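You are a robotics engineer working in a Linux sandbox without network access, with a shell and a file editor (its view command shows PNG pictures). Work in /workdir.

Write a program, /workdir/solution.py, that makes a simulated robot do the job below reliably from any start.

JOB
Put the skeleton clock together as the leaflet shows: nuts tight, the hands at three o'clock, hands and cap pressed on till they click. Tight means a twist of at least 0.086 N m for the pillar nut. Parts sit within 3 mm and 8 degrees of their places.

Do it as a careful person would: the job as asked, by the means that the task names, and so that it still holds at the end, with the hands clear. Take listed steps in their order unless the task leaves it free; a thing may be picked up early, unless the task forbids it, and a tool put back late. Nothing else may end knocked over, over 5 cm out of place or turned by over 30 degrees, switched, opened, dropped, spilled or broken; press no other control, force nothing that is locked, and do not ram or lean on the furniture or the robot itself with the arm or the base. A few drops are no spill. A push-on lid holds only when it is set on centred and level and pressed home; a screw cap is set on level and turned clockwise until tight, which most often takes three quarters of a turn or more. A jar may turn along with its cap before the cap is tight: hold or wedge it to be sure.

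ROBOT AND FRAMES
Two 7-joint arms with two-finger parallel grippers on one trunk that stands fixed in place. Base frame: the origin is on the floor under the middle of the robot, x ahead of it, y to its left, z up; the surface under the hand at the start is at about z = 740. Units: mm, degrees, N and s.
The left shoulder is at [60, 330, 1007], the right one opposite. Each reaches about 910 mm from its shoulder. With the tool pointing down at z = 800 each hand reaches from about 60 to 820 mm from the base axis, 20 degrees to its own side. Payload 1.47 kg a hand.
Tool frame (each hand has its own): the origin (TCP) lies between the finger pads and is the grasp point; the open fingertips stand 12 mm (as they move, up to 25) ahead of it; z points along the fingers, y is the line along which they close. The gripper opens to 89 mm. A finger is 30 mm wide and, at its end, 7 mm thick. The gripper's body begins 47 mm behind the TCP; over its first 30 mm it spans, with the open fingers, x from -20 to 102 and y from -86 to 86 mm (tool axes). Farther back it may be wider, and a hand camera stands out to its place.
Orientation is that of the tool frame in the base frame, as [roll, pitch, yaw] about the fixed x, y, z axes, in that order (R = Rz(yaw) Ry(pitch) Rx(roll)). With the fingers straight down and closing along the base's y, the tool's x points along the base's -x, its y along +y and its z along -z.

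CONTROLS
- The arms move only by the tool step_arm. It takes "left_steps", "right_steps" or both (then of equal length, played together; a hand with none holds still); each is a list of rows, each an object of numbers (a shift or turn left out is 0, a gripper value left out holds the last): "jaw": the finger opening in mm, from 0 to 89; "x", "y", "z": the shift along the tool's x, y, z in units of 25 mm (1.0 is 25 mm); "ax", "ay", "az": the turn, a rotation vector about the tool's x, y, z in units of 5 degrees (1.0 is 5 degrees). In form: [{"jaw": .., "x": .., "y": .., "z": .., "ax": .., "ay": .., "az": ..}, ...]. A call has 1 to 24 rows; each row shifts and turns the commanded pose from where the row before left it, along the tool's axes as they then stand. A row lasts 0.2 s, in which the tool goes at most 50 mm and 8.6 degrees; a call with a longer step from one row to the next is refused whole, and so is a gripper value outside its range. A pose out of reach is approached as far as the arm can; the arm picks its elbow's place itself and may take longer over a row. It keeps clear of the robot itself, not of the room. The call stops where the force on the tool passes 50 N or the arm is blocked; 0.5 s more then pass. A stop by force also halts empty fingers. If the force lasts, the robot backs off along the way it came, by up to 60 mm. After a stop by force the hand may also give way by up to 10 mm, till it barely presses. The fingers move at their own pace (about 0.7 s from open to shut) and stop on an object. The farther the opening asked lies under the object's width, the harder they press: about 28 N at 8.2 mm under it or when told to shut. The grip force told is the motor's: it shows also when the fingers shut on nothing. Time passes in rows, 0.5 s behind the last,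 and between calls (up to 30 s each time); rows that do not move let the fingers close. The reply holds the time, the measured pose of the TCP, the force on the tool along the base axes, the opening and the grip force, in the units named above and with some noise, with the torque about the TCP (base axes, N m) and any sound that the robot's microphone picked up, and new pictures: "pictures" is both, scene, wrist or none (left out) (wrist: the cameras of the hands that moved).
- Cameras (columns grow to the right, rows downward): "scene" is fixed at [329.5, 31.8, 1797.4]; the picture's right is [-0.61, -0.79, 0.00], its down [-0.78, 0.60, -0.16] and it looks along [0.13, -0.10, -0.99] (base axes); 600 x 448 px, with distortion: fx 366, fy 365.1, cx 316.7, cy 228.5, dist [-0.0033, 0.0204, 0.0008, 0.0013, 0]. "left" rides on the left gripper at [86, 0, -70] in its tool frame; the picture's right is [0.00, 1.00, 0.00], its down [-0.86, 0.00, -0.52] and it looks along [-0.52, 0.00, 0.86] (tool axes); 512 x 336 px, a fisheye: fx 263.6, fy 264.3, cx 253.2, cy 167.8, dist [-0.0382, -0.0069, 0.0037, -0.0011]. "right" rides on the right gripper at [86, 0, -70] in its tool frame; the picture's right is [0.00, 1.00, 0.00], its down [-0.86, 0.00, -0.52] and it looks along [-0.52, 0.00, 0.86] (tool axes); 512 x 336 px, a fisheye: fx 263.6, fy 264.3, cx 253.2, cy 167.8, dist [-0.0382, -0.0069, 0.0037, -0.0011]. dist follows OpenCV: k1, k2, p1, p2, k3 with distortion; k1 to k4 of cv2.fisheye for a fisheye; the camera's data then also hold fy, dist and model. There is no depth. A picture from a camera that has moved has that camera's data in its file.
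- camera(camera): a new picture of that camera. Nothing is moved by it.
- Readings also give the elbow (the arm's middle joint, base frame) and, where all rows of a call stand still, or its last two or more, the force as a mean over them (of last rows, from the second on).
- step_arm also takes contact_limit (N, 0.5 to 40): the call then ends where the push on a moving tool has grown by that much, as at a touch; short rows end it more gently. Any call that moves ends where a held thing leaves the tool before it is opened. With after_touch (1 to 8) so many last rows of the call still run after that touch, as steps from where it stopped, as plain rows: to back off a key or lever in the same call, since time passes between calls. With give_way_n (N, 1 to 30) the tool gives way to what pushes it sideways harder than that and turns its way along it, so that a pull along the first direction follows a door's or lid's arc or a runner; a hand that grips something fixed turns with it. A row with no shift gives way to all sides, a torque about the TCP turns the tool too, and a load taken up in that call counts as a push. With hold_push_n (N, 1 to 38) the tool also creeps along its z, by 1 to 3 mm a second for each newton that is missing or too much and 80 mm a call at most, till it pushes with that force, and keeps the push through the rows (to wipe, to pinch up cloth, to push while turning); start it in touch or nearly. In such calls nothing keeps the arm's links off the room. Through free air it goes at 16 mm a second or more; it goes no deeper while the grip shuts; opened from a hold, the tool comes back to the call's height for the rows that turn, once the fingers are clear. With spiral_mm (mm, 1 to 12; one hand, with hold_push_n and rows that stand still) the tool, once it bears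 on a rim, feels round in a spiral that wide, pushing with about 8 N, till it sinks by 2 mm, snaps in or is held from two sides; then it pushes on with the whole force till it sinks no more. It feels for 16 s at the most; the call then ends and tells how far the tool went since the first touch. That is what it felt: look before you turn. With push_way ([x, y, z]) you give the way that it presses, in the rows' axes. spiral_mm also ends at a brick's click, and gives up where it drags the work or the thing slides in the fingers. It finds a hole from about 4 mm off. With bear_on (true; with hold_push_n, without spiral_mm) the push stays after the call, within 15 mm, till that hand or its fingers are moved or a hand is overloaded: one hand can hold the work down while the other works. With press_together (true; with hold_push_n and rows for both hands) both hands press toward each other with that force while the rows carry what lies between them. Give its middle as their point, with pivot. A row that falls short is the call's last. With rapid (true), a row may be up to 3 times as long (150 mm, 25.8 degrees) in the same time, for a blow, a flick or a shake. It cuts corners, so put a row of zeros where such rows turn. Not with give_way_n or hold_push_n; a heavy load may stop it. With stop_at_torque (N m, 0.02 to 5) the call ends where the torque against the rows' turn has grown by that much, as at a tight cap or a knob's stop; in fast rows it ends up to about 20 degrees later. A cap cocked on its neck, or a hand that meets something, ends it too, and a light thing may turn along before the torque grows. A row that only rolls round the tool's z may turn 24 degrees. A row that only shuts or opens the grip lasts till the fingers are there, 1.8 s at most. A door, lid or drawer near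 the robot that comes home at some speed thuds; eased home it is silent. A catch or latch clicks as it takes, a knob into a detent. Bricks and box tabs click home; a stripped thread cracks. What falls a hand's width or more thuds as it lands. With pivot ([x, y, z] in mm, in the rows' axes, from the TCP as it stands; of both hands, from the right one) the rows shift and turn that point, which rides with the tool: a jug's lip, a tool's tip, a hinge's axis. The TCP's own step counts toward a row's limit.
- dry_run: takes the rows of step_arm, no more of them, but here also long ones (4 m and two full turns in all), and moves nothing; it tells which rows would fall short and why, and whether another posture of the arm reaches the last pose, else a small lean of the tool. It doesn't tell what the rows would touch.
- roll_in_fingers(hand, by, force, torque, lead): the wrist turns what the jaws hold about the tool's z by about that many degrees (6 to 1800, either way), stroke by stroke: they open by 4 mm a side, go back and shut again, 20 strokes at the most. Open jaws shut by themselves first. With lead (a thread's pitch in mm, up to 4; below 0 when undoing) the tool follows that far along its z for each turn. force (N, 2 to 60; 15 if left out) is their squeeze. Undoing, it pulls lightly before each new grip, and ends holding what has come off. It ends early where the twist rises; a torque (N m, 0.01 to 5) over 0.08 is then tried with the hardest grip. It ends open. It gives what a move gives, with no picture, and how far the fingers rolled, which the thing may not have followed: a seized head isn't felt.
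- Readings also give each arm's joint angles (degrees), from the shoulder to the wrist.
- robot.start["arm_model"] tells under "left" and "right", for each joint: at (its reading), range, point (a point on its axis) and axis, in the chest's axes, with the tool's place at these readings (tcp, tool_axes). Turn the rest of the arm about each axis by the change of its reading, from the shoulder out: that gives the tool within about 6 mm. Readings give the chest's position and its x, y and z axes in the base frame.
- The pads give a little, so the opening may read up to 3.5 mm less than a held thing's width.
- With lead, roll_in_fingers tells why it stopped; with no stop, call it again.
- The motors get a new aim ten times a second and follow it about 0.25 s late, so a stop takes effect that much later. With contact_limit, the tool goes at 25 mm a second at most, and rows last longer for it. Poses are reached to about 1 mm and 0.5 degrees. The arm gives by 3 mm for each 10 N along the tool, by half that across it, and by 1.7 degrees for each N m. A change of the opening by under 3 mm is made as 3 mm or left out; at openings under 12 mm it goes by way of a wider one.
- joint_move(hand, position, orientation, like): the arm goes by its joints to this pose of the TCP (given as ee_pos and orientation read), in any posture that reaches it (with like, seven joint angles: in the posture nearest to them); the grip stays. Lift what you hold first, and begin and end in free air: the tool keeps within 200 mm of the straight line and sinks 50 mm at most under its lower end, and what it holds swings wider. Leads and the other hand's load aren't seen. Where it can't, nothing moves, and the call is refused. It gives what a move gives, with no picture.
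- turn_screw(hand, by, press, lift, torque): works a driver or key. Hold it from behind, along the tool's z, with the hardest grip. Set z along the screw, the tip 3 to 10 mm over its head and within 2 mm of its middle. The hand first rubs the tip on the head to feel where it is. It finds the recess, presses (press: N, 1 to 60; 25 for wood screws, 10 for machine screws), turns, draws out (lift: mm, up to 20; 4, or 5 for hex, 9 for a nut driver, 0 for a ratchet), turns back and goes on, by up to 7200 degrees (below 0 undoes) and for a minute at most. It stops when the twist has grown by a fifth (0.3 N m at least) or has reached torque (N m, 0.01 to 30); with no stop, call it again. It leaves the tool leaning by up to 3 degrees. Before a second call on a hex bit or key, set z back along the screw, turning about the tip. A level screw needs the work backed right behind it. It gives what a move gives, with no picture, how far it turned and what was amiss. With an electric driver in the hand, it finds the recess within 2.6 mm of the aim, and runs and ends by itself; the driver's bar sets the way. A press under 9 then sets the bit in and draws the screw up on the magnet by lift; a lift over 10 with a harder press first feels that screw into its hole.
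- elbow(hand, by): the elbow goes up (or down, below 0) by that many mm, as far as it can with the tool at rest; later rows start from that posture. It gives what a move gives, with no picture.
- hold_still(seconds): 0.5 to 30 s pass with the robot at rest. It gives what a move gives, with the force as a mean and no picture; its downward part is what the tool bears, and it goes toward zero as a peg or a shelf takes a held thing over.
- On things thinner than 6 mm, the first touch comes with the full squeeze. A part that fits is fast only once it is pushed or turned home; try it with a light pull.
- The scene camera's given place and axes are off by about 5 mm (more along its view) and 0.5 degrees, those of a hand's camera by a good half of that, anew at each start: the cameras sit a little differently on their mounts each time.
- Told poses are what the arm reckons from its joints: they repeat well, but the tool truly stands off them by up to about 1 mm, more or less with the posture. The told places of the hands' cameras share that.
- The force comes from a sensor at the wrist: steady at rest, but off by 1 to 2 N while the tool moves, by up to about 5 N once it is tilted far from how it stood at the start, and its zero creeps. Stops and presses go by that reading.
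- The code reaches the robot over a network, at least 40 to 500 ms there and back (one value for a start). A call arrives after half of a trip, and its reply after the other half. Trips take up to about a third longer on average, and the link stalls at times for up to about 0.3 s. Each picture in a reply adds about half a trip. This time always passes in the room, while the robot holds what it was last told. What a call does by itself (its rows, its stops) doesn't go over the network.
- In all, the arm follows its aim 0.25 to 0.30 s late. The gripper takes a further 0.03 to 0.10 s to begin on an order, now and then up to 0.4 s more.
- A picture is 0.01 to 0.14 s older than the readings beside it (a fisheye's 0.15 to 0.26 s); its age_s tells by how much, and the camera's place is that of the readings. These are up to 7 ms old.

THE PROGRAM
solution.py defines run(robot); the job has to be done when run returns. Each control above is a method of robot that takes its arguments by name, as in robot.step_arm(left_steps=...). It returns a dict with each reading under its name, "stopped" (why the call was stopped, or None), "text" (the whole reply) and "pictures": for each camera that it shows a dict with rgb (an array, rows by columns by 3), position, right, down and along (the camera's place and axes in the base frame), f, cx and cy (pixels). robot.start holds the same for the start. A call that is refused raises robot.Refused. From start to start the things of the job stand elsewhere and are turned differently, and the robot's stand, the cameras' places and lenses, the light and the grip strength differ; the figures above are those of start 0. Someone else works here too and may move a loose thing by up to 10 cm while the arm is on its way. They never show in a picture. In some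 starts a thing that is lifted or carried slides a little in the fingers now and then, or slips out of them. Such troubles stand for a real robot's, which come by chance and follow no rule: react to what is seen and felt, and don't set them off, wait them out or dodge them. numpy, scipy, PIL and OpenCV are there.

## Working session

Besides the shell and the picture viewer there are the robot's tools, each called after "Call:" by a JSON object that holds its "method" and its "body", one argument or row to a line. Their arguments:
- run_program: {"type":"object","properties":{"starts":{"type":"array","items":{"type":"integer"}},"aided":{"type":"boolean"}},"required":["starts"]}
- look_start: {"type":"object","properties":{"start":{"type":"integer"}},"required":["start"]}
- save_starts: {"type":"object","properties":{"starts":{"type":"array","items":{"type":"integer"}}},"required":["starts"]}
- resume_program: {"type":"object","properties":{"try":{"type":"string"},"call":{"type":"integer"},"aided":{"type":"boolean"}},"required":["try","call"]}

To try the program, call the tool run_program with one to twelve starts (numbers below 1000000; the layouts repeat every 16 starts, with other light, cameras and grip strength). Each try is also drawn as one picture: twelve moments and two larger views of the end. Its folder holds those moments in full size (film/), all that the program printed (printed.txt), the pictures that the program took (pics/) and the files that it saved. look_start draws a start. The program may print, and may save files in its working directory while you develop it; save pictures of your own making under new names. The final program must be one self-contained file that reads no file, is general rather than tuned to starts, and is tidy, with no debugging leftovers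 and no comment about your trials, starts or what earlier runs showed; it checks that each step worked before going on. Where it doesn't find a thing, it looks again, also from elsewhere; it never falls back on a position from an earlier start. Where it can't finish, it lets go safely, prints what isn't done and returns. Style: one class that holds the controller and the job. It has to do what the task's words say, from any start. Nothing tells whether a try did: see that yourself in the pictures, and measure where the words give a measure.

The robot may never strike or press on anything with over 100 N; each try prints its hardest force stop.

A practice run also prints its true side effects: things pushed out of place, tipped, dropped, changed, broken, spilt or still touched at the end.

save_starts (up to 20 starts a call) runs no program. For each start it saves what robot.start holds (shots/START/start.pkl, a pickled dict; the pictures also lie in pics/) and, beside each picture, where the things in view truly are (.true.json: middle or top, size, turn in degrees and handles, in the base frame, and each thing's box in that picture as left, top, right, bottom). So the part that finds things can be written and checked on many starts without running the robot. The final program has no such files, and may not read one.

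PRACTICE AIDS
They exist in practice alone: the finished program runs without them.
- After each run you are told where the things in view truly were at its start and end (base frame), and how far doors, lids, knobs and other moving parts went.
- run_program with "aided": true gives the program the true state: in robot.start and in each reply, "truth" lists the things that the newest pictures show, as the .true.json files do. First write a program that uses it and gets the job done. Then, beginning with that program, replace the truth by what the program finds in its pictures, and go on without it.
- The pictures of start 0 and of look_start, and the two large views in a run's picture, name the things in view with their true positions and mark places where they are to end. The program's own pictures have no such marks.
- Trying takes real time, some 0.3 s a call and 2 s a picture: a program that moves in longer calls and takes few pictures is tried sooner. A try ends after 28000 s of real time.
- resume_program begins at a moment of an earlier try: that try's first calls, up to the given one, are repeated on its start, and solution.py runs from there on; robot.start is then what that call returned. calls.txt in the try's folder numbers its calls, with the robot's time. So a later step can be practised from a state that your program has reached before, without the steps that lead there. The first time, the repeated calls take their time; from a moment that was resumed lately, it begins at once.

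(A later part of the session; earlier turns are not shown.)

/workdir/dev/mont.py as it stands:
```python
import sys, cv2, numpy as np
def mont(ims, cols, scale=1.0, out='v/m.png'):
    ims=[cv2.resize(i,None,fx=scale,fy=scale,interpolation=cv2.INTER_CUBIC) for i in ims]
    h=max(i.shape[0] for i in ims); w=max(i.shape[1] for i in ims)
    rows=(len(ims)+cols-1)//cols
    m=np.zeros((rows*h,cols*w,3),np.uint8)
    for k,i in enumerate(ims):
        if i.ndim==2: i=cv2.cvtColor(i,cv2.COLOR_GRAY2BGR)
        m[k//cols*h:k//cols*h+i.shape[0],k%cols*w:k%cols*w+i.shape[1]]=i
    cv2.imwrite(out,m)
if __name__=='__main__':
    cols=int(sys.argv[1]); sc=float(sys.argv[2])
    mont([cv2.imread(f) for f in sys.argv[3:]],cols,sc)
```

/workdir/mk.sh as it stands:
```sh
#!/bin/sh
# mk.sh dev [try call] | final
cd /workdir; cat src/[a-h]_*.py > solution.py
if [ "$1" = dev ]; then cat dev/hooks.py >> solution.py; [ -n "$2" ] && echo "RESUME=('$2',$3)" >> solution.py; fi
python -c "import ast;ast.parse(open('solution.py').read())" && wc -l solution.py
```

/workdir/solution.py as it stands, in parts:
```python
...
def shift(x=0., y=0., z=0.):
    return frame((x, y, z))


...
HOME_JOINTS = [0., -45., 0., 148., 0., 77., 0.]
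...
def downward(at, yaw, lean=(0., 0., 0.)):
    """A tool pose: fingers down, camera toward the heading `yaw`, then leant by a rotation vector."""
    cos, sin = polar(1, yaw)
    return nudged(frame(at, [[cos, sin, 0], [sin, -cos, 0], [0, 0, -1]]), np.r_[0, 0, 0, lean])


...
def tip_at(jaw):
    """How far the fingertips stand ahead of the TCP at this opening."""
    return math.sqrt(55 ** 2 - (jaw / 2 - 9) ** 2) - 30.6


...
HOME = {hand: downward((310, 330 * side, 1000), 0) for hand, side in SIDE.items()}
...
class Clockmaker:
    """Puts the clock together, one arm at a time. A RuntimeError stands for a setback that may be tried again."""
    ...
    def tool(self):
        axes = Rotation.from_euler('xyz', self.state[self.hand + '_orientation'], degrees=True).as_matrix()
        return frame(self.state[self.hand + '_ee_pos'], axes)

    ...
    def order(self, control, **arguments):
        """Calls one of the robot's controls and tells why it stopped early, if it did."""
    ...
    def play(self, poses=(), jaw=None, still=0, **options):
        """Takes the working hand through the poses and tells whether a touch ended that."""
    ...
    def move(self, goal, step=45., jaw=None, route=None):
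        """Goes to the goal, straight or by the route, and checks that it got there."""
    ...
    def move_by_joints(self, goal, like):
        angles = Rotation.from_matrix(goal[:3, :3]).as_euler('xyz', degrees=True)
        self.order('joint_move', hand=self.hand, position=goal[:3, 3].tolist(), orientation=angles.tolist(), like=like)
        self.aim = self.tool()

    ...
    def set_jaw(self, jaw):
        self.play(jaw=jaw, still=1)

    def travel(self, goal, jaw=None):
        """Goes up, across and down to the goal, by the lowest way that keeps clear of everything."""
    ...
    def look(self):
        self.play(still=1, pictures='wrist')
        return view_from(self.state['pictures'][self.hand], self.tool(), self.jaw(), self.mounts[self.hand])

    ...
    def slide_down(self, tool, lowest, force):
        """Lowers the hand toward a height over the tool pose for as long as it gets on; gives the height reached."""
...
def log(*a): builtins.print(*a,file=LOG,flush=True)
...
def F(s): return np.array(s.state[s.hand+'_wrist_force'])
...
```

```bash
cd /workdir; cat src/c_shapes.py src/e_vision.py; cat dev/lib.py
```

```text
# ---------------------------------------------------------------- shapes

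def disc(radius, low, high, at=(0, 0), hole=0., edges='top foot side'):
    """An upright cylinder or ring; `edges` names those that show in pictures."""
    return Record(start=at, end=at, radii=(radius, radius), low=low, high=high, hole=hole, edges=edges)


def bar(start, end, radius, low, high, end_radius=None, edges='top foot'):
    """A flat bar with upright flanks and square ends, `radius` being half its width."""
    return Record(start=start, end=end, radii=(radius, end_radius or radius), low=low, high=high, hole=0.,
                  edges=edges)


def ring_of(radius, spacing):
    """Evenly spread directions round a circle, and the arc that each stands for."""
    count = max(8, round(2 * math.pi * radius / spacing))
    angles = (np.arange(count) + .5) * 2 * math.pi / count
    return np.c_[np.cos(angles), np.sin(angles), np.zeros(count)], 2 * math.pi * radius / count


def spread(low, high, spacing):
    count = max(1, round((high - low) / spacing))
    return low + (np.arange(count) + .5) * (high - low) / count, (high - low) / count


def flanks(solid, spacing):
    """The solid's ground plan as pieces: points, outward normals, length per point, whether it is the hole."""
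    start, end = np.r_[solid.start, 0.], np.r_[solid.end, 0.]
    if np.array_equal(start, end):
        for radius, sign in ((solid.radii[0], 1), (solid.hole, -1)):
            if radius:
                outward, each = ring_of(radius, spacing)
                yield start + radius * outward, sign * outward, each, sign < 0
        return
    near, far = np.outer(solid.radii, np.cross(Z, unit(end - start)))
    ring = [start - near, end - far, end + far, start + near]
    for first, last in zip(ring, ring[1:] + ring[:1]):
        along, each = spread(0, np.linalg.norm(last - first), spacing)
        way = unit(last - first)
        yield first + np.outer(along, way), np.tile(np.cross(way, Z), (len(along), 1)), each, False


def shape_of(solids, spacing=2.5, tumbles=True):
    """Samples a union of solids: `rims` and `sides` for finding it in pictures, `cloud` for keeping clear.

    A shape that tumbles also gets the rims that show only from the side or from below."""
    shape = Record(**{key: np.array([getattr(solid, key) for solid in solids], float)
                      for key in ('start', 'end', 'radii', 'low', 'high', 'hole')})
    shape.axis, shape.length = unit(shape.end - shape.start), np.linalg.norm(shape.end - shape.start, axis=1)
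    rims, sides, cloud = [], [np.zeros((0, 5))], []
    for solid in solids:
        for points, normals, each, inner in flanks(solid, spacing):
            for name, height, up in (('top', solid.high, 1), ('foot', solid.low, -1)):
                plain = name in solid.edges or (inner and up > 0)
                if solid.edges and (plain or tumbles):
                    rims.append(np.c_[points + height * Z, normals, np.tile((up, each, plain), (len(points), 1))])
        if 'side' in solid.edges and solid.high - solid.low > 4:
            heights, each = spread(solid.low, solid.high, spacing)
            sides.append([(*solid.start, height, solid.radii[0], each) for height in heights])
        heights = np.linspace(solid.low, solid.high, 2 + int((solid.high - solid.low) / 9))
        cloud += [points + height * Z for points, *_ in flanks(solid, 4) for height in heights]
    rims, cloud = np.vstack(rims), np.vstack(cloud)
    beside = rims[:, :3] + .4 * rims[:, 3:6] - .3 * rims[:, 6:7] * Z
    above = rims[:, :3] + .4 * rims[:, 6:7] * Z + .1 * rims[:, 3:6]
    shape.rims = rims[(distance_to(shape, beside) > 0) & (distance_to(shape, above) > 0)]
    shape.solids, shape.sides, shape.cloud = solids, np.vstack(sides), cloud
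    shape.middle = (cloud.min(0) + cloud.max(0)) / 2
    shape.extent = np.linalg.norm(cloud - shape.middle, axis=1).max()
    return shape


def joined(shape, other, at):
    """One shape out of two, the other one standing at the given place."""
    moved = [Record(**{**vars(solid), 'start': np.add(solid.start, at[:2]), 'end': np.add(solid.end, at[:2]),
                       'low': solid.low + at[2], 'high': solid.high + at[2]}) for solid in other.solids]
    return shape_of(shape.solids + moved, 4, False)


def off_wall(shape, points):
    """Per point and solid: how far the point lies, in plan, outside the solid's outer wall."""
    offset = points - shape.start
    along = (offset * shape.axis).sum(-1)
    across = np.linalg.norm(offset - along[..., None] * shape.axis, axis=-1)
    share = np.clip(along / (shape.length + 1e-9), 0, 1)
    across -= shape.radii[:, 0] + share * (shape.radii[:, 1] - shape.radii[:, 0])
    return np.where(shape.length > 0, np.maximum(across, np.maximum(-along, along - shape.length)), across)


def off_plan(shape, points):
    plan = points[:, None, :2]
    in_hole = np.where(shape.hole > 0, shape.hole - np.linalg.norm(plan - shape.start, axis=-1), -np.inf)
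    return np.maximum(off_wall(shape, plan), in_hole)


def distance_to(shape, points):
    """Distance from each point to the shape; below zero inside."""
    plan, level = off_plan(shape, points), np.maximum(shape.low - points[:, 2:], points[:, 2:] - shape.high)
    return (np.hypot(np.maximum(plan, 0), np.maximum(level, 0)) + np.minimum(np.maximum(plan, level), 0)).min(1)


def behind_shape(shape, points, eye, margin=-.25):
    """Which points the shape, grown by the margin, hides from the eye (all in the shape's frame)."""
    ray = eye - points + 1e-9
    times = [(height - points[:, 2:]) / ray[:, 2:] for height in (shape.low - margin, shape.high + margin)]
    enter, leave = np.maximum(np.minimum(*times), 0), np.minimum(np.maximum(*times), 1)
    origin, way = points[:, None, :2], ray[:, None, :2]
    nearest = (((shape.start + shape.end) / 2 - origin) * way).sum(-1) / (way * way).sum(-1)
    outside = off_wall(shape, origin + way * np.clip(nearest, enter, leave)[..., None])
    farthest = np.maximum(*(np.linalg.norm(origin + way * time[..., None] - shape.start, axis=-1)
                            for time in (enter, leave)))
    return ((enter < leave) & (outside < margin) & (farthest > shape.hole - margin)).any(1)


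def outline(shape, eyes):
    """The shape's edges from each of the eyes (in its frame): points, tangents, and lengths that are 0 if hidden."""
    rims, sides, eyes = shape.rims, shape.sides, eyes[:, None]
    sight = eyes - rims[:, :3]
    flank, face = (sight * rims[:, 3:6]).sum(2) > 0, sight[..., 2] * rims[:, 6] > 0
    facing = (flank | face) & ((rims[:, 8] > 0) | (unit(sight)[..., 2] < .5))
    sight = (eyes - sides[:, :3]) * (1, 1, 0)
    cosine = np.minimum(sides[:, 3:4] / (np.linalg.norm(sight, axis=2, keepdims=True) + 1e-9), 1)
    toward, across = cosine * unit(sight), np.sqrt(1 - cosine ** 2) * unit(sight)[..., [1, 0, 2]] * (-1, 1, 0)
    points = np.hstack([rims[:, :3] + 0 * eyes] + [sides[:, :3] + sides[:, 3:4] * (toward + s * across) for s in (1, -1)])
    tangents = np.vstack([np.cross(Z, rims[:, 3:6]), np.tile(Z, (2 * len(sides), 1))])
    lengths = np.hstack([rims[:, 7] * facing] + [sides[:, 4] * (cosine[..., 0] < 1)] * 2)
    shown = lengths > 0
    lengths[shown] *= ~behind_shape(shape, points[shown], np.broadcast_to(eyes, points.shape)[shown])
    return points, tangents, lengths


# ---------------------------------------------------------------- pictures

LOG_GAIN, LOG_FLOOR = 1.9, 58.
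LOOSE = np.r_[30, 30, 30, .5, .5, .5]          # spreads of a pose, mm and radians
STANDING = np.r_[30, 30, .2, .002, .002, .5]
TIPPED = np.r_[10, 10, 5, .3, .3, .3]
VIEW_SLACK = np.r_[.5, .5, .5, .001, .001, .001]
ARM_NOISE = np.r_[.2, .2, .2, .001, .001, .001]
MOUNT_NOISE = np.r_[3, 3, 3, .01, .01, .01]


def middle_of(thing):
    return carry(thing.pose, thing.shape.middle)


def contrast_of(rgb):
    """The picture in logarithms, so that an edge counts the same in shade and in glare."""
    return LOG_GAIN * np.log(cv2.GaussianBlur(rgb.astype(np.float32), (0, 0), .6) + LOG_FLOOR)


def view_from(picture, tool, jaw, mount):
    """A picture with its lens and pose; `mount` corrects the camera's told place."""
    axes = np.c_[picture['right'], picture['down'], picture['along']]
    told = frame(picture['position'], Rotation.from_matrix(axes).as_matrix())
    return Record(image=contrast_of(picture['rgb']), told=told,
                  pose=told @ mount, tool=tool, jaw=jaw, lens=picture['dist'],
                  focus=np.array([picture['f'], picture['fy']]), centre=np.array([picture['cx'], picture['cy']]))


def project(view, points):
    local = (points - view.pose[:3, 3]) @ view.pose[:3, :3]
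    radius = np.hypot(local[..., 0], local[..., 1]) + 1e-9
    angle = np.minimum(np.arctan2(radius, local[..., 2]), 1.4)
    bent = angle * np.polyval(np.r_[view.lens[::-1], 1], angle ** 2)
    return view.centre + view.focus * local[..., :2] * (bent / radius)[..., None]


def in_sight(view, points, others=(), margin=.1):
    """Which points lie in the picture, hidden neither by the camera's own hand nor by the other things."""
    pixels, size, eye = project(view, points), np.array(view.image.shape[1::-1]), view.pose[:3, 3]
    seen = ((pixels > 4) & (pixels < size - 5)).all(1) & (np.linalg.norm(pixels - view.centre, axis=1) < 250)
    into, boxes = inverse(view.tool), hand_boxes(view.jaw)[:9] + np.array([[-1, 0, -1], [1, 0, .5]])
    seen[seen] = ~behind_boxes(boxes, carry(into, points[seen]), carry(into, eye))
    rays = unit(points - eye)
    for other in others:
        aside = np.linalg.norm(np.cross(rays, middle_of(other) - eye), axis=1)
        near, into = seen & (aside < other.shape.extent + margin), inverse(other.pose)
        if near.any():
            seen[near] = ~behind_shape(other.shape, carry(into, points[near]), carry(into, eye), margin)
    return seen


def expected_edges(view, shape, pose, others=()):
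    """The shape's edges that the view should show: points, pixels, normals in the picture, lengths in pixels."""
    eye = view.pose[:3, 3]
    (points,), tangents, (lengths,) = outline(shape, carry(inverse(pose), [eye]))
    points, tangents = carry(pose, points), tangents @ pose[:3, :3].T
    seen = lengths > 0
    seen[seen] = in_sight(view, points[seen], others)
    points, tangents, lengths = points[seen], tangents[seen], lengths[seen]
    pixels = project(view, points)
    along = (project(view, points + .1 * tangents) - pixels) * 10
    return points, pixels, unit(along)[:, ::-1] * (-1, 1), lengths * np.linalg.norm(along, axis=1)


def nearest_edges(view, pixels, normals, span):
    """Per sample: the offset along its normal to the likeliest edge within a few spans, and a trust from 0 to 1."""
    steps = np.arange(-int(5 * span + 2), int(5 * span + 2) + 1) / 2
    lines = pixels[:, None] + normals[:, None] * steps[:, None]
    aside = normals[:, None, ::-1] * (-1.2, 1.2)
    strips = [cv2.remap(view.image, (lines + k * aside).astype(np.float32), None, cv2.INTER_LINEAR) for k in (-1, 0, 1)]
    profile = sum(strips) / 3
    slope = np.linalg.norm(profile[:, 2:] - profile[:, :-2], axis=2)
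    cross = np.linalg.norm(strips[2] - strips[0], axis=2)[:, 1:-1] / 2.4
    before, here, after, steps = slope[:, :-2], slope[:, 1:-1], slope[:, 2:], steps[2:-2]
    merit = (here >= before) * (here > after) * np.minimum(here, .6) * np.exp(-(steps / span) ** 2 / 2)
    best = np.arange(len(pixels)), merit.argmax(1)
    bend = np.minimum(before[best] - 2 * here[best] + after[best], -1e-6)
    offset = steps[best[1]] + np.clip((before[best] - after[best]) / bend / 4, -.25, .25)
    strength = np.maximum(here[best] - .7 * cross[:, 1:-1][best], 0) * (merit[best] > 0)
    return offset, strength ** 2 / (strength ** 2 + .1 ** 2) / (1 + (offset / span / 1.3) ** 2) ** 2


def edge_equations(view, shape, pose, span, others):
    """Normal equations for a nudge of the pose toward one view's edges, and the edge length found and expected."""
    points, pixels, normals, lengths = expected_edges(view, shape, pose, others)
    if len(points) < 4:
        return np.zeros((6, 6)), np.zeros(6), 0., 0.
    offset, trust = nearest_edges(view, pixels, normals, span)
    moves = np.stack([((project(view, points + .1 * axis) - pixels) * normals).sum(1) * 10 for axis in (X, Y, Z)], 1)
    moves = np.c_[moves, np.cross(points - pose[:3, 3], moves)]
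    weight = trust * np.minimum(lengths / 5, 1) / (.3 + .3 * span) ** 2
    matrix, vector = moves.T @ (moves * weight[:, None]), moves.T @ (offset * weight)
    slack = np.eye(6) + matrix * ARM_NOISE ** 2
    return np.linalg.solve(slack, matrix), np.linalg.solve(slack, vector), trust @ lengths, lengths.sum()


def twist_between(start, pose):
    return np.r_[pose[:3, 3] - start[:3, 3], rotvec(pose[:3, :3] @ start[:3, :3].T)]


def fit(shape, guess, views, spread, others=(), spans=(3, 2, 1.4, 1, 1), axes=np.eye(3), start=None):
    """Refines a pose on the views' edges. `spread` tells how far off the guess may be, along the given axes.

    The result holds the pose, the edge length expected in pixels and the share of it that was found."""
    axes = np.kron(np.eye(2), axes)
    prior, pose = axes @ np.diag(1 / spread ** 2) @ axes.T, guess if start is None else start
    for span in spans:
        matrix, vector, found, length = np.zeros((6, 6)), np.zeros(6), 0., 0.
        for view in views:
            terms = edge_equations(view, shape, pose, span, others)
            matrix, vector, found, length = matrix + terms[0], vector + terms[1], found + terms[2], length + terms[3]
        pose = nudged(pose, np.linalg.solve(matrix + prior, vector - prior @ twist_between(guess, pose)))
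    return Record(pose=pose, length=length, share=found / (length + 1e-9),
                  doubt=np.sqrt(np.diag(np.linalg.inv(matrix + prior))))


def calibrate(things, views, mount, spans):
    """Fits a camera's mount together with the poses of standing things; sets the views' poses."""
    poses, count = [thing.pose for thing in things], 6 * len(things)
    prior = np.diag(1 / np.r_[np.tile(STANDING * (1, 1, 3, 1, 1, 1), len(things)), MOUNT_NOISE] ** 2)
    for span in spans:
        moved = [twist_between(thing.pose, pose) for thing, pose in zip(things, poses)]
        matrix, vector = prior.copy(), -prior @ np.concatenate(moved + [twist_between(np.eye(4), mount)])
        for view in views:
            view.pose = view.told @ mount
            for index, (thing, pose) in enumerate(zip(things, poses)):
                sight = pose[:3, 3] - view.pose[:3, 3]
                if np.linalg.norm(sight) < 360:
                    ride = np.block([[np.eye(3), np.cross(sight, np.eye(3))], [np.zeros((3, 3)), np.eye(3)]])
                    both = np.c_[np.eye(6, count, 6 * index), -ride @ np.kron(np.eye(2), view.told[:3, :3])]
                    own_matrix, own_vector, *_ = edge_equations(view, thing.shape, pose, span, ())
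                    matrix, vector = matrix + both.T @ own_matrix @ both, vector + both.T @ own_vector
        *changes, last = np.linalg.solve(matrix, vector).reshape(-1, 6)
        poses, mount = [nudged(pose, change) for pose, change in zip(poses, changes)], nudged(mount, last)
    for view in views:
        view.pose = view.told @ mount
    return poses, mount
import glob,pickle,sys,time,json
sys.path.insert(0,'/workdir/dev')
for f in sorted(glob.glob('/workdir/src/[a-g]_*.py')): exec(compile(open(f).read(),f,'exec'))
from mont import mont
np.set_printoptions(precision=2,suppress=True,linewidth=170)
def oldviews(path,tag=None,hand=None):
    out=[]
    for p in pickle.load(open(path,'rb')):
        if p['hand']=='scene' or (tag and p['tag']!=tag) or (hand and p['hand']!=hand): continue
        v=view_from(p,frame(p['tcp'],p['R']),p['jaw'],np.eye(4)); v.p=p; v.hand=p['hand']; out.append(v)
    return out
def overlay(v,items,sc=3,pad=8,others=(),crop=True):
    im=cv2.resize(v.p['rgb'][...,::-1],None,fx=sc,fy=sc,interpolation=cv2.INTER_CUBIC);U=[]
    for shape,pose in items:
        P,u,n,L=expected_edges(v,shape,pose,others)
        if not len(u): continue
        off,w=nearest_edges(v,u,n,1);U.append(u)
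        for a,ww in zip((u+.5)*sc-.5,w): cv2.circle(im,tuple(a.round().astype(int)),1 if sc>2 else 0,(0,255,0) if ww>.3 else (0,0,255),-1)
    if crop and U:
        u=np.vstack(U);lo=np.maximum((u.min(0)-pad)*sc,0).astype(int);hi=((u.max(0)+pad)*sc).astype(int);im=im[lo[1]:hi[1],lo[0]:hi[0]]
    return im[::-1,::-1].copy()
def fitto(im,w,h):
    s=min(w/im.shape[1],h/im.shape[0]);return cv2.resize(im,None,fx=s,fy=s,interpolation=cv2.INTER_AREA if s<1 else cv2.INTER_CUBIC)
def true_pose(t):
    sh=CLOCK if t['name']=='clock back' else SHAPES[t['name']]
    R=turn(Z,t['yaw']);p=np.array(t['centre'])-R[:3,:3]@sh.middle
    if not t['tilt']: p[2]=t['foot_top_z'][0]
    return frame(p,R[:3,:3])
STARTS=[0,1,4,5,6,7,8,9,10,12,13,15]
def load(s):
    A=oldviews(f'/workdir/runs/010_start{s}/shots.pkl');T={}
    for h in SIDE:
        V=[v for v in A if v.hand==h and v.p['tag']=='clock'];t=[t for v in V for t in v.p['truth'] if t['name']=='clock back'][0]
        pose,m=calibrate([Record(shape=CLOCK,pose=true_pose(t))],V,np.eye(4),(6,4,3,2,2,1.4,1.4,1,1))
        W=[v for v in A if v.hand==h and v.p['tag'] in('clock','survey') and np.linalg.norm(v.told[:3,3]-pose[0][:3,3])<360];pose,m=calibrate([Record(shape=CLOCK,pose=true_pose(t))],W,m,(2,1.4,1,1))
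        for v in A:
            if v.hand==h: v.pose=v.told@m
    for v in A:
        v.tag=v.p['tag']
        for t in v.p['truth']: T[(t['name'],)+tuple(np.round(np.array(t['centre'])/1))]=t
    L=[]
    for t in T.values():
        if not any(u['name']==t['name'] and np.linalg.norm(np.subtract(u['centre'],t['centre']))<5 for u in L): L.append(t)
    return A,L
def cached(s):
    import os
    f=f'/tmp/c{s}.pkl'
    if not os.path.exists(f):
        A,L=load(s)
        for v in A: v.image=None
        pickle.dump((A,L),open(f,'wb'))
    A,L=pickle.load(open(f,'rb'))
    for v in A: v.image=contrast_of(v.p['rgb'])
    return A,L
def crop(v,c,half,n=150):
    c=np.array(c,float);d=unit(c-v.pose[:3,3]);u=unit(np.cross(d,X));w=np.cross(d,u);a=np.linspace(-half,half,n)
    return cv2.remap(v.p['rgb'][...,::-1],project(v,c+a[None,:,None]*u+a[:,None,None]*w).astype(np.float32),None,cv2.INTER_CUBIC)
def shots(run):
    out=[];f=open(f'/workdir/runs/{run}/shots.pkl','rb')
    while True:
        try: p=pickle.load(f)
        except EOFError: return out
        out.append(p)
def V(p):
    p=dict(p);p['rgb']=cv2.imdecode(p['png'],1)
    v=view_from(p,frame(p['tcp'],p['R']),p['jaw'],p['mount']);v.p=p;v.hand=p['hand'];v.call=p['call'];return v
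def views_at(run,a,b): return [V(p) for p in shots(run) if a<=p['call']<=b]
def world(run,call):
    f=open(f'/workdir/runs/{run}/states.pkl','rb');best=None
    while True:
        try: c,d=pickle.load(f)
        except EOFError: break
        if c<=call: best=d
    w=Record(**best);S={**SHAPES,'peg board':PEG_BOARD,'rack':RACK,'leaflet':LEAFLET,'clock':CLOCK}
    w.things=[w.clock,*w.fixtures.values(),*w.parts]
    for p in w.things+w.barred: p.shape=S[p.name]
    for st in STEPS[:len(STEPS)-len(w.steps_left)]: w.clock.shape=joined(w.clock.shape,SHAPES[st.name],st.seat[:3,3])
    return w
def ps(T): return f"{T[:3,3].round(1)} y{heading(T[:,0] if tilt_of(T)<9 else T[:,2]):.1f} t{tilt_of(T):.1f}"
```

```bash
cd /workdir; ls runs | tr '\n' ' '; echo; grep -n "== enamel dial" runs/015_start7/log.txt | head; awk '/== enamel dial/{f=1} f' runs/015_start7/log.txt | cut -c1-230 | head -130
```

```text
002_start11 003_start0 004_start0 005_start2 005_start3 006_start0 007_start0 008_start2 009_start2 010_start0 010_start1 010_start10 010_start12 010_start13 010_start15 010_start4 010_start5 010_start6 010_start7 010_start8 010_start9 011_start0 012_start2 012_start3 013_start10 013_start11 013_start14 013_start2 013_start3 013_start5 013_start6 013_start9 014_start2 015_start0 015_start1 015_start15 015_start2 015_start4 015_start5 015_start6 015_start7 015_start8 015_start9 
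215:== enamel dial [c486 t1320 cpu67]
== enamel dial [c486 t1320 cpu67]
  examine enamel dial [571.6 258.7 752.7] y-90.1 t0.0 s0.62 (err [-0.  1.  1.] y-90.0 t0)
    joints park [c489 t1325 cpu67] J[5, -47, -4, 149, -3, 78, 3] side -21 ez 1246
   -> left enamel dial [572.  258.7 752.7] y-90.0 t0.0 s0.65 (err [-0.  1.  1.] y-90.0 t0) [c496 t1337 cpu67] J[-25, 18, 38, 112, -10, 53, -71] side 46 ez 1274
  grasp enamel dial left w 33.6 jaw 49.6 tilt 0 roll -15 cost 0.0
    grasp c498 [ 0.4 -0.9 -0. ] [-0.1 -0.1  0.1] s0.58 L1094
   held 33.6 [0.3 0.2 0.2] [ 0.7 -0.4  0. ]
    line_up c505 [-0.2  1.5 -1.2] [ 0.9  0.9 -1.2] s0.52 L1075
    check_clock c505 [ 0.7 -0.7  0.1] [ 0.2  0.1 -0.5] s0.59 L1927
    slide to 2.0: 6.5 [-0.4  0.5] [ 0.5  0.5 -0.1]
    slide to 2.0: 6.3 [ 0.4 -0.3] [ 0.   0.3 -0.1]
    slide to 2.0: 7.5 [ 0.8 -0.6] [-0.2  0.1  1.3]
    slide to 2.0: 5.9 [0.6 1. ] [ 0.5  0.2 -0.3]
    slide to 2.0: 7.3 [0.7 0.4] [-0.2 -0.3  0.4]
    slide to 2.0: 0.8 [-0.1  0.5] [-0.2 -0.2 -1.1]
    slide to -1.5: -0.9 [0.5 0.2] [-0.5  0.2  1.7]
    confirm c533 [-0.5  1.5 -2.7] [0.1 0.1 0.1] s0.61 L1022
  DONE enamel dial [590.4  50.3 820.1] y-89.8 t0.2 s0.65 (err [0. 0. 0.] y-90.0 t0) [c533 t1389 cpu68]
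== hour hand [c533 t1389 cpu68]
  examine hour hand [372.4  21.1 740. ] y47.3 t0.1 s0.69 (err [-1.  1.  0.] y47.0 t0)
   -> left hour hand [372.8  19.4 739.8] y47.1 t0.0 s0.75 (err [-0. -0.  0.] y47.0 t0) [c539 t1400 cpu69] J[2, 10, 40, 135, -5, 38, -78] side 30 ez 1289
  grasp hour hand left w 13.4 jaw 29.4 tilt 0 roll 77 cost 0.0
    grasp c541 [0.2 0.4 0. ] [-0.  -0.  -0.2] s0.82 L268
   held 13.2 [-0.   0.1 -0.4] [ 0.2 -0.6 -0.3]
    line_up c548 [-0.8 -0.   0.4] [ 0.7 -0.2 -0. ] s0.57 L316
    check_clock c548 [-0.9  0.1 -0.4] [-0.1  0.2  0.2] s0.44 L3216
    slide to 19.5: 19.2 [ 0.  -0.2] [-0.3 -1.5  0. ]
    slide to -1.5: 1.7 [ 0.1 -0.5] [-2.4 -0.1  4.8]
    confirm c555 [ 0.1 -0.8 -0.1] [ 0.3 -0.3  0.3] s0.74 L252
    slide to -3.5: 2.7 [ 0.1 -0.3] [0.  0.  0.9]
    heard snap
    push 14 [590.2  50.3 863.2] y-104.7 t179.9 [-6.5  2.5 14.1]
!! Setback: the arm fell short of its goal
  recover [c566 t1444 cpu70] [590.3  51.  863.9] y-104.8 t179.5 4.8 J[6, 34, 27, 92, -17, 59, -67] side 52 ez 1225 ["left joints allow a turn about the tool's z of: [130.0, -260.0]"]
== hour hand [c567 t1445 cpu70]
  examine hour hand [589.6  50.9 829.1] y-89.6 t0.2 s0.75 (err [-0.  1. -1.] y-89.0 t0)
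   -> left hour hand [589.8  50.2 828.9] y-88.8 t0.2 s0.62 (err [ 0.  1. -1.] y-89.0 t0) [c575 t1456 cpu70] J[28, 28, 1, 88, -4, 63, 83] side 3 ez 1241
  grasp hour hand left w 13.4 jaw 29.4 tilt 0 roll -46 cost 0.0
    grasp c577 [-0.2 -0.4  0. ] [ 0.   0.  -0.1] s0.63 L247
   held 13.2 [ 0.7 -0.8 -0.5] [ 1.8 -0.3 -0.2]
    heard pop
    line_up c588 [-0.5  0.8  0.6] [2.9 0.5 1.4] s0.63 L318
    check_clock c588 [-3.1  1.2 -0.2] [0.1 0.1 0.7] s0.40 L3030
    slide to 19.5: 20.0 [-0.9  0.3] [-2.9  0.4  1.5]
    slide to -1.5: 1.7 [-0.7  0.1] [-3.   1.3  2. ]
    confirm c597 [-0.8 -0.3  0.1] [0.1 0.1 0.6] s0.67 L250
    slide to -3.5: 2.4 [ 0.8 -0.3] [ 0.  -0.5  0.2]
    heard snap
    push 14 [588.1  49.5 863.1] y-75.0 t179.8 [-4.8  2.8 13.2]
  DONE hour hand [586.4  51.8 829.3] y-88.8 t0.2 s0.62 (err [ 1.  0. -0.] y-88.0 t0) [c610 t1504 cpu71]
== minute hand [c610 t1504 cpu71]
  examine minute hand [739.9   7.8 739.9] y4.8 t0.0 s0.75 (err [-1.  2.  0.] y5.0 t0)
   -> left minute hand [740.6   6.2 739.7] y4.5 t0.1 s0.81 (err [-0.  0.  0.] y5.0 t0) [c616 t1514 cpu74] J[27, 46, -8, 66, 3, 55, 76] side -13 ez 1173
  grasp minute hand left w 13.4 jaw 29.4 tilt 12 roll -0 cost 4.7
    grasp c618 [-0.1  0.2 -0. ] [ 0.   0.  -0.2] s0.80 L200
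   held 13.2 [ 0.  -0.6 -0.6] [ 0.2 -0.5  0.2]
  place [348.1 -33.2 740. ] y-30.2 t0.2 tool tilt 12 roll -9
== minute hand [c628 t1541 cpu75]
  examine minute hand [348.4 -32.9 740. ] y-30.1 t0.0 s0.81 (err [0. 0. 0.] y-30.0 t0)
   -> left minute hand [347.8 -33.2 739.8] y-30.6 t0.0 s0.73 (err [-0.  0.  0.] y-30.0 t0) [c634 t1552 cpu77] J[35, 11, 16, 130, -10, 39, 88] side 16 ez 1285
  grasp minute hand left w 13.4 jaw 29.4 tilt 0 roll 81 cost 0.0
    grasp c636 [ 0.   0.  -0.1] [-0.  -0.  -0.1] s0.79 L353
   held 13.2 [-0.3 -0.8 -0.7] [ 0.  -0.6 -0.1]
    line_up c643 [-0.4 -0.5  0.2] [0.4 0.8 0.9] s0.61 L422
    check_clock c643 [-0.3 -0.3  0.3] [ 0.1  0.2 -0.7] s0.55 L3241
    slide to 10.0: 14.9 [-0.   0.2] [ 0.2 -0.4 -0.4]
    slide to 10.0: 9.7 [-0.1  0.2] [-0.6 -2.   0.3]
    slide to -1.5: 0.4 [-0.1  0.1] [-1.7 -0.7  2.9]
    confirm c655 [0.4 0.3 1. ] [0.1 0.1 0.5] s0.48 L347
    slide to -3.5: 1.7 [0.3 0.3] [-0.1 -0.7  0.8]
    push 14 [586.1  52.9 873.3] y-30.4 t179.9 [-4.7  2.6 13.5]
    heard snap
    push 26 [587.   51.3 872.2] y-30.4 t179.6 [-9.6  4.4 25.9]
    stop [c666 t1601 cpu77] stopped in row 1 (left hand): the held thing left the tool; the commanded pose is now the measured one [ 1.  -1.5  2.5]
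!! Setback: stopped in row 1 (left hand): the held thing left the tool; the commanded pose is now the measured one
  recover [c666 t1601 cpu77] [581.8  56.2 872.6] y-30.3 t178.8 8.1 J[17, 30, 13, 93, -8, 59, 2] side 23 ez 1237 ["left joints allow a turn about the tool's z of: [200.0, -210.0]", 'stopped in row 1 (left hand): the held thing left
== minute hand [c666 t1601 cpu77]
  examine minute hand [586.2  51.4 839.3] y-89.5 t0.2 s0.73 (err [ 1. -4.  0.] y-84.0 t0)
   -> left minute hand [585.4  52.  839.2] y-90.2 t0.2 s0.37 (err [ 0. -4.  0.] y-84.0 t0) [c672 t1611 cpu77] J[29, 28, -1, 86, -3, 65, 82] side -1 ez 1240
  grasp minute hand left w 13.4 jaw 29.4 tilt 0 roll 13 cost 0.0
    grasp c674 [ 0.8 -0.1  0. ] [0.  0.  0.5] s0.31 L337
   held 13.2 [-0.   0.1 -0.7] [ 0.3 -1.1  0. ]
    heard pop
    line_up c681 [-0.7  0.6  0.3] [-0.1  0.5 -1. ] s0.30 L442
!! Setback: the minute hand has shifted in the fingers
  recover [c681 t1625 cpu78] [586.1  51.4 891.1] y-14.7 t179.6 13.2 J[19, 29, 11, 91, -6, 61, 17] side 18 ez 1239 ["left joints allow a turn about the tool's z of: [220.0, -170.0]"]
  place [332.2  54.8 740.3] y-105.0 t0.2 tool tilt 0 roll 15
== minute hand [c687 t1635 cpu78]
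  examine minute hand [332.2  53.4 740. ] y-105.0 t0.0 s0.37 (err [ 1. -4.  0.] y-99.0 t0)
   -> left minute hand [330.3  54.1 739.7] y-98.7 t0.1 s0.75 (err [-0.  0. -0.] y-99.0 t0) [c693 t1646 cpu79] J[24, 1, 19, 143, 5, 36, -85] side 0 ez 1299
  grasp minute hand left w 13.4 jaw 29.4 tilt 0 roll 7 cost 0.0
    grasp c695 [ 0.1 -0.3 -0. ] [-0.   0.  -0.1] s0.78 L355
   held 13.2 [ 0.5  0.4 -0.2] [ 0.2 -0.9 -0.1]
    line_up c702 [-0.7 -0.1  0.3] [ 0.8  1.8 -0.3] s0.59 L421
    check_clock c702 [-2.4  1.7  0.1] [-0.1  0.1  0.1] s0.52 L3156
    slide to 10.0: 13.2 [-0.7  0.4] [ 0.3 -0.9 -0.4]
    slide to -1.5: 13.3 [-0.8  0.4] [-2.2  0.3  0.8]
    slide to -1.5: 15.2 [ 1.4 -0.4] [ 0.2 -0.9 -0.4]
    slide to -1.5: 0.2 [-1.5  0.6] [-3.4  0.7  3. ]
    confirm c715 [ 0.  -0.3  0.6] [-0.1  0.2 -0.3] s0.36 L337
    slide to -3.5: 2.0 [-0.3 -0.3] [ 0.2 -0.8  0.3]
    push 14 [584.6  53.1 873.4] y-32.7 t179.8 [-5.3  2.7 14.1]
    heard snap
    push 26 [585.4  52.7 872. ] y-33.1 t179.5 [-9.   3.8 25.4]
    stop [c726 t1693 cpu80] stopped in row 1 (left hand): the held thing left the tool; the commanded pose is now the measured one [ 1.1 -1.6  0.9]
!! Setback: stopped in row 1 (left hand): the held thing left the tool; the commanded pose is now the measured one
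  recover [c726 t1693 cpu80] [582.   55.9 872.4] y-32.6 t179.0 8.1 J[18, 29, 12, 94, -6, 59, -1] side 21 ez 1237 ["left joints allow a turn about the tool's z of: [200.0, -190.0]", 'stopped in row 1 (left hand): the held thing lef
== minute hand [c726 t1693 cpu80]
  examine minute hand [583.7  53.5 839.1] y-89.4 t0.1 s0.75 (err [2. 2. 0.] y-93.0 t0)
   -> left minute hand [582.5  53.7 838.9] y-91.5 t0.2 s0.54 (err [0. 1. 0.] y-93.0 t0) [c732 t1704 cpu80] J[30, 28, -2, 87, -2, 64, 82] side -2 ez 1243
  grasp minute hand left w 13.4 jaw 29.4 tilt 0 roll 11 cost 0.0
    grasp c734 [ 0.7 -0.3  0. ] [-0.   0.  -0.6] s0.53 L333
   held 13.2 [ 0.1  0.4 -0.8] [0.6 1.  0.1]
    heard pop
    line_up c741 [-0.6 -0.4  0. ] [-0.7 -1.2 -0.5] s0.57 L440
    check_clock c741 [-0.6  0.2  0.2] [-0.2  0.1  0.4] s0.54 L3104
    slide to 10.0: 9.7 [-0.3  0.3] [-2.4 -0.3  0.7]
    slide to -1.5: 1.6 [-0.6  0.4] [-2.4  0.6  4.8]
    confirm c748 [-0.2  0.5  0.7] [-0.1  0.2 -1. ] s0.65 L343
    slide to -3.5: 1.7 [ 0.3 -0. ] [-0.1 -0.7  0.3]
    push 14 [584.5  54.1 873.2] y-13.3 t179.6 [-4.7  1.3 14. ]
    heard snap
    push 26 [586.   53.7 871.9] y-13.7 t179.4 [-7.3  4.2 26.5]
    stop [c759 t1743 cpu80] stopped in row 1 (left hand): the held thing left the tool; the commanded pose is now the measured one [ 1.6 -1.   1. ]
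!! Setback: stopped in row 1 (left hand): the held thing left the tool; the commanded pose is now the measured one
  recover [c759 t1743 cpu80] [577.5  56.1 872.4] y-13.5 t178.8 7.6 J[20, 28, 9, 94, -5, 59, 17] side 16 ez 1240 ["left joints allow a turn about the tool's z of: [220.0, -170.0]", 'stopped in row 1 (left hand): the held thing left
== minute hand [c759 t1743 cpu80]
  examine minute hand [583.1  53.8 839.2] y-89.0 t0.2 s0.54 (err [2. 2. 0.] y-92.0 t0)
   -> left minute hand [581.7  54.2 838.9] y-91.0 t0.2 s0.57 (err [1. 1. 0.] y-92.0 t0) [c765 t1754 cpu80] J[7, 30, 24, 87, -10, 65, -75] side 39 ez 1238
  grasp minute hand left w 13.4 jaw 29.4 tilt 0 roll 12 cost 0.0
```

```bash
cd /workdir; cat dev/x2.py | head -30; sed -n '660,670p' runs/015_start7/calls.txt | cut -c1-400; ls runs/015_start7
```

```text
def run(robot):
    s=Clockmaker(robot)
    def show(tag):
        t=s.state['text'];h=s.hand
        log(tag,s.state['clock'],s.state[h+'_ee_pos'],s.state[h+'_orientation'],J(s),[l for l in t.split('\n') if not l.startswith(('left_','right_','chest','clock','truth'))])
    s.hand='left';s.go_home()
    s.travel(downward((559.5,-113.9,850),-40),36);s.move(downward((559.5,-113.9,748+2.5+24.9),-40),10);show('at')
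    s.set_jaw(0);T=s.tool();show('grip')
    for by in (1500,700):
        s.order('roll_in_fingers',hand='left',by=by,torque=.15,lead=.001);show('rolled')
        s.aim=s.tool()
        s.play(still=1);show('still')
        R=between('left',s.aim,shift(z=2.5)@T);log(len(R))
        s.play(R);show('back')
        s.play(still=1);show('still')
660 1594.5 s step_arm
661 1596.5 s step_arm
662 1597.3 s step_arm
663 1598.1 s step_arm
664 1598.9 s step_arm
665 1599.7 s step_arm
666 1600.6 s step_arm
667 1603.2 s step_arm
668 1604.0 s step_arm
669 1606.8 s step_arm
670 1607.6 s step_arm
calls.txt
film
film.png
log.txt
pics
printed.txt
shots.pkl
solution.py
states.pkl
```

```bash
cd /workdir; cat > dev/x3.py <<'EOF'
def run(robot):
    s=Clockmaker(robot)
    def show(tag):
        t=s.state['text'];h=s.hand
        log(tag,round(s.state['clock'],1),s.state[h+'_ee_pos'],s.state[h+'_orientation'],F(s),s.state[h+'_moment'],s.jaw(),s.state[h+'_gripper_force'],[l for l in t.split('\n') if not l.startswith(('left','right','chest','clock','truth'))])
    s.hand='left';s.move_by_joints(HOME['left'],HOME_JOINTS)
    s.travel(downward((520,60,1000),0),89);s.look()
    def clock():
        t=[t for t in s.state['truth'] if t['name']=='clock back'][0];log('   clock',t['centre'],t['yaw']);return np.array(t['centre'])
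    c=clock()
    for jaw,mode in ((0,'hold'),(0,'rows'),(0,'null'),(3,'rows')):
        T=downward((c[0],c[1],740+115+tip_at(0)+1),-30)
        s.move(shift(z=30)@T,jaw=20);s.move(shift(z=6)@T);s.set_jaw(jaw);show('above '+mode)
        s.slide_down(T,-5,3);show('touch')
        if mode=='hold':
            for f in (14,26,36):
                s.play(still=7,hold_push_n=f);show(f'push{f}')
            s.order('step_arm',left_steps=[{},{},{}]);show('still')
            for k in range(8):
                s.order('step_arm',left_steps=[{'z':-2/25},{},{}]);show('up')
        else:
            for k in range(6):
                f=s.tool()[:3,:3].T@F(s)*(mode=='null')*.15*1.5
                s.order('step_arm',left_steps=[{'z':2/25,'x':f[0]/25,'y':f[1]/25},{},{}]);show('down')
            for k in range(8):
                f=s.tool()[:3,:3].T@F(s)*(mode=='null')*.15*1.5
                s.order('step_arm',left_steps=[{'z':-2/25,'x':f[0]/25,'y':f[1]/25},{},{}]);show('up')
        s.order('step_arm',left_steps=[{'z':-1}]);s.aim=s.tool();s.look();c=clock()
EOF
./mk.sh dev; cat dev/x3.py >> solution.py
```

```text
1721 solution.py
```

Call:
{"method": "run_program", "body": {
  "starts": [7],
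  "aided": true
}}

```text
start 7: the program ran to its end; ended at 114 s after 85 calls; force stops 0; side effects: none; picture: runs/016_start7/film.png
truly, at the start (base frame, mm): clock back middle [590.0, 50.0, 797.0], turned -90.0 degrees; spring barrel middle [892.0, -231.0, 760.0], turned 178.0 degrees; great wheel middle [383.0, -68.0, 759.0], turned 107.0 degrees; copper wheel middle [597.0, -300.0, 759.0], turned -150.0 degrees; escape wheel middle [762.0, -25.0, 759.0], turned -99.0 degrees; blued anchor middle [389.0, -180.0, 759.0], turned -62.0 degrees; front plate middle [734.0, 258.0, 760.0], turned -90.0 degrees; small wheel middle [444.0, 164.0, 747.0], turned 104.0 degrees; hour wheel middle [618.0, -221.0, 760.0], turned 52.0 degrees; enamel dial middle [572.0, 258.0, 756.0], turned -90.0 degrees; pillar nut middle [583.0, -69.0, 751.0], turned -135.0 degrees; pillar nut middle [582.0, -138.0, 753.0], turned 118.0 degrees; pillar nut middle [548.0, -210.0, 753.0], turned 90.0 degrees; hour hand middle [387.0, 35.0, 744.0], turned 47.0 degrees; minute hand middle [738.0, 40.0, 744.0], turned 5.0 degrees; centre cap middle [384.0, -225.0, 747.0], turned -80.0 degrees
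truly, at the end (base frame, mm): clock back middle [590.0, 50.0, 797.0], turned -90.0 degrees; spring barrel middle [892.0, -231.0, 760.0], turned 178.0 degrees; great wheel middle [383.0, -68.0, 759.0], turned 107.0 degrees; copper wheel middle [597.0, -300.0, 759.0], turned -150.0 degrees; escape wheel middle [762.0, -25.0, 759.0], turned -99.0 degrees; blued anchor middle [389.0, -180.0, 759.0], turned -62.0 degrees; front plate middle [734.0, 258.0, 760.0], turned -90.0 degrees; small wheel middle [444.0, 164.0, 747.0], turned 104.0 degrees; hour wheel middle [618.0, -221.0, 760.0], turned 52.0 degrees; enamel dial middle [572.0, 258.0, 756.0], turned -90.0 degrees; pillar nut middle [583.0, -69.0, 751.0], turned -135.0 degrees; pillar nut middle [582.0, -138.0, 753.0], turned 118.0 degrees; pillar nut middle [548.0, -210.0, 753.0], turned 90.0 degrees; hour hand middle [387.0, 35.0, 744.0], turned 47.0 degrees; minute hand middle [738.0, 40.0, 744.0], turned 5.0 degrees; centre cap middle [384.0, -225.0, 747.0], turned -80.0 degrees
```

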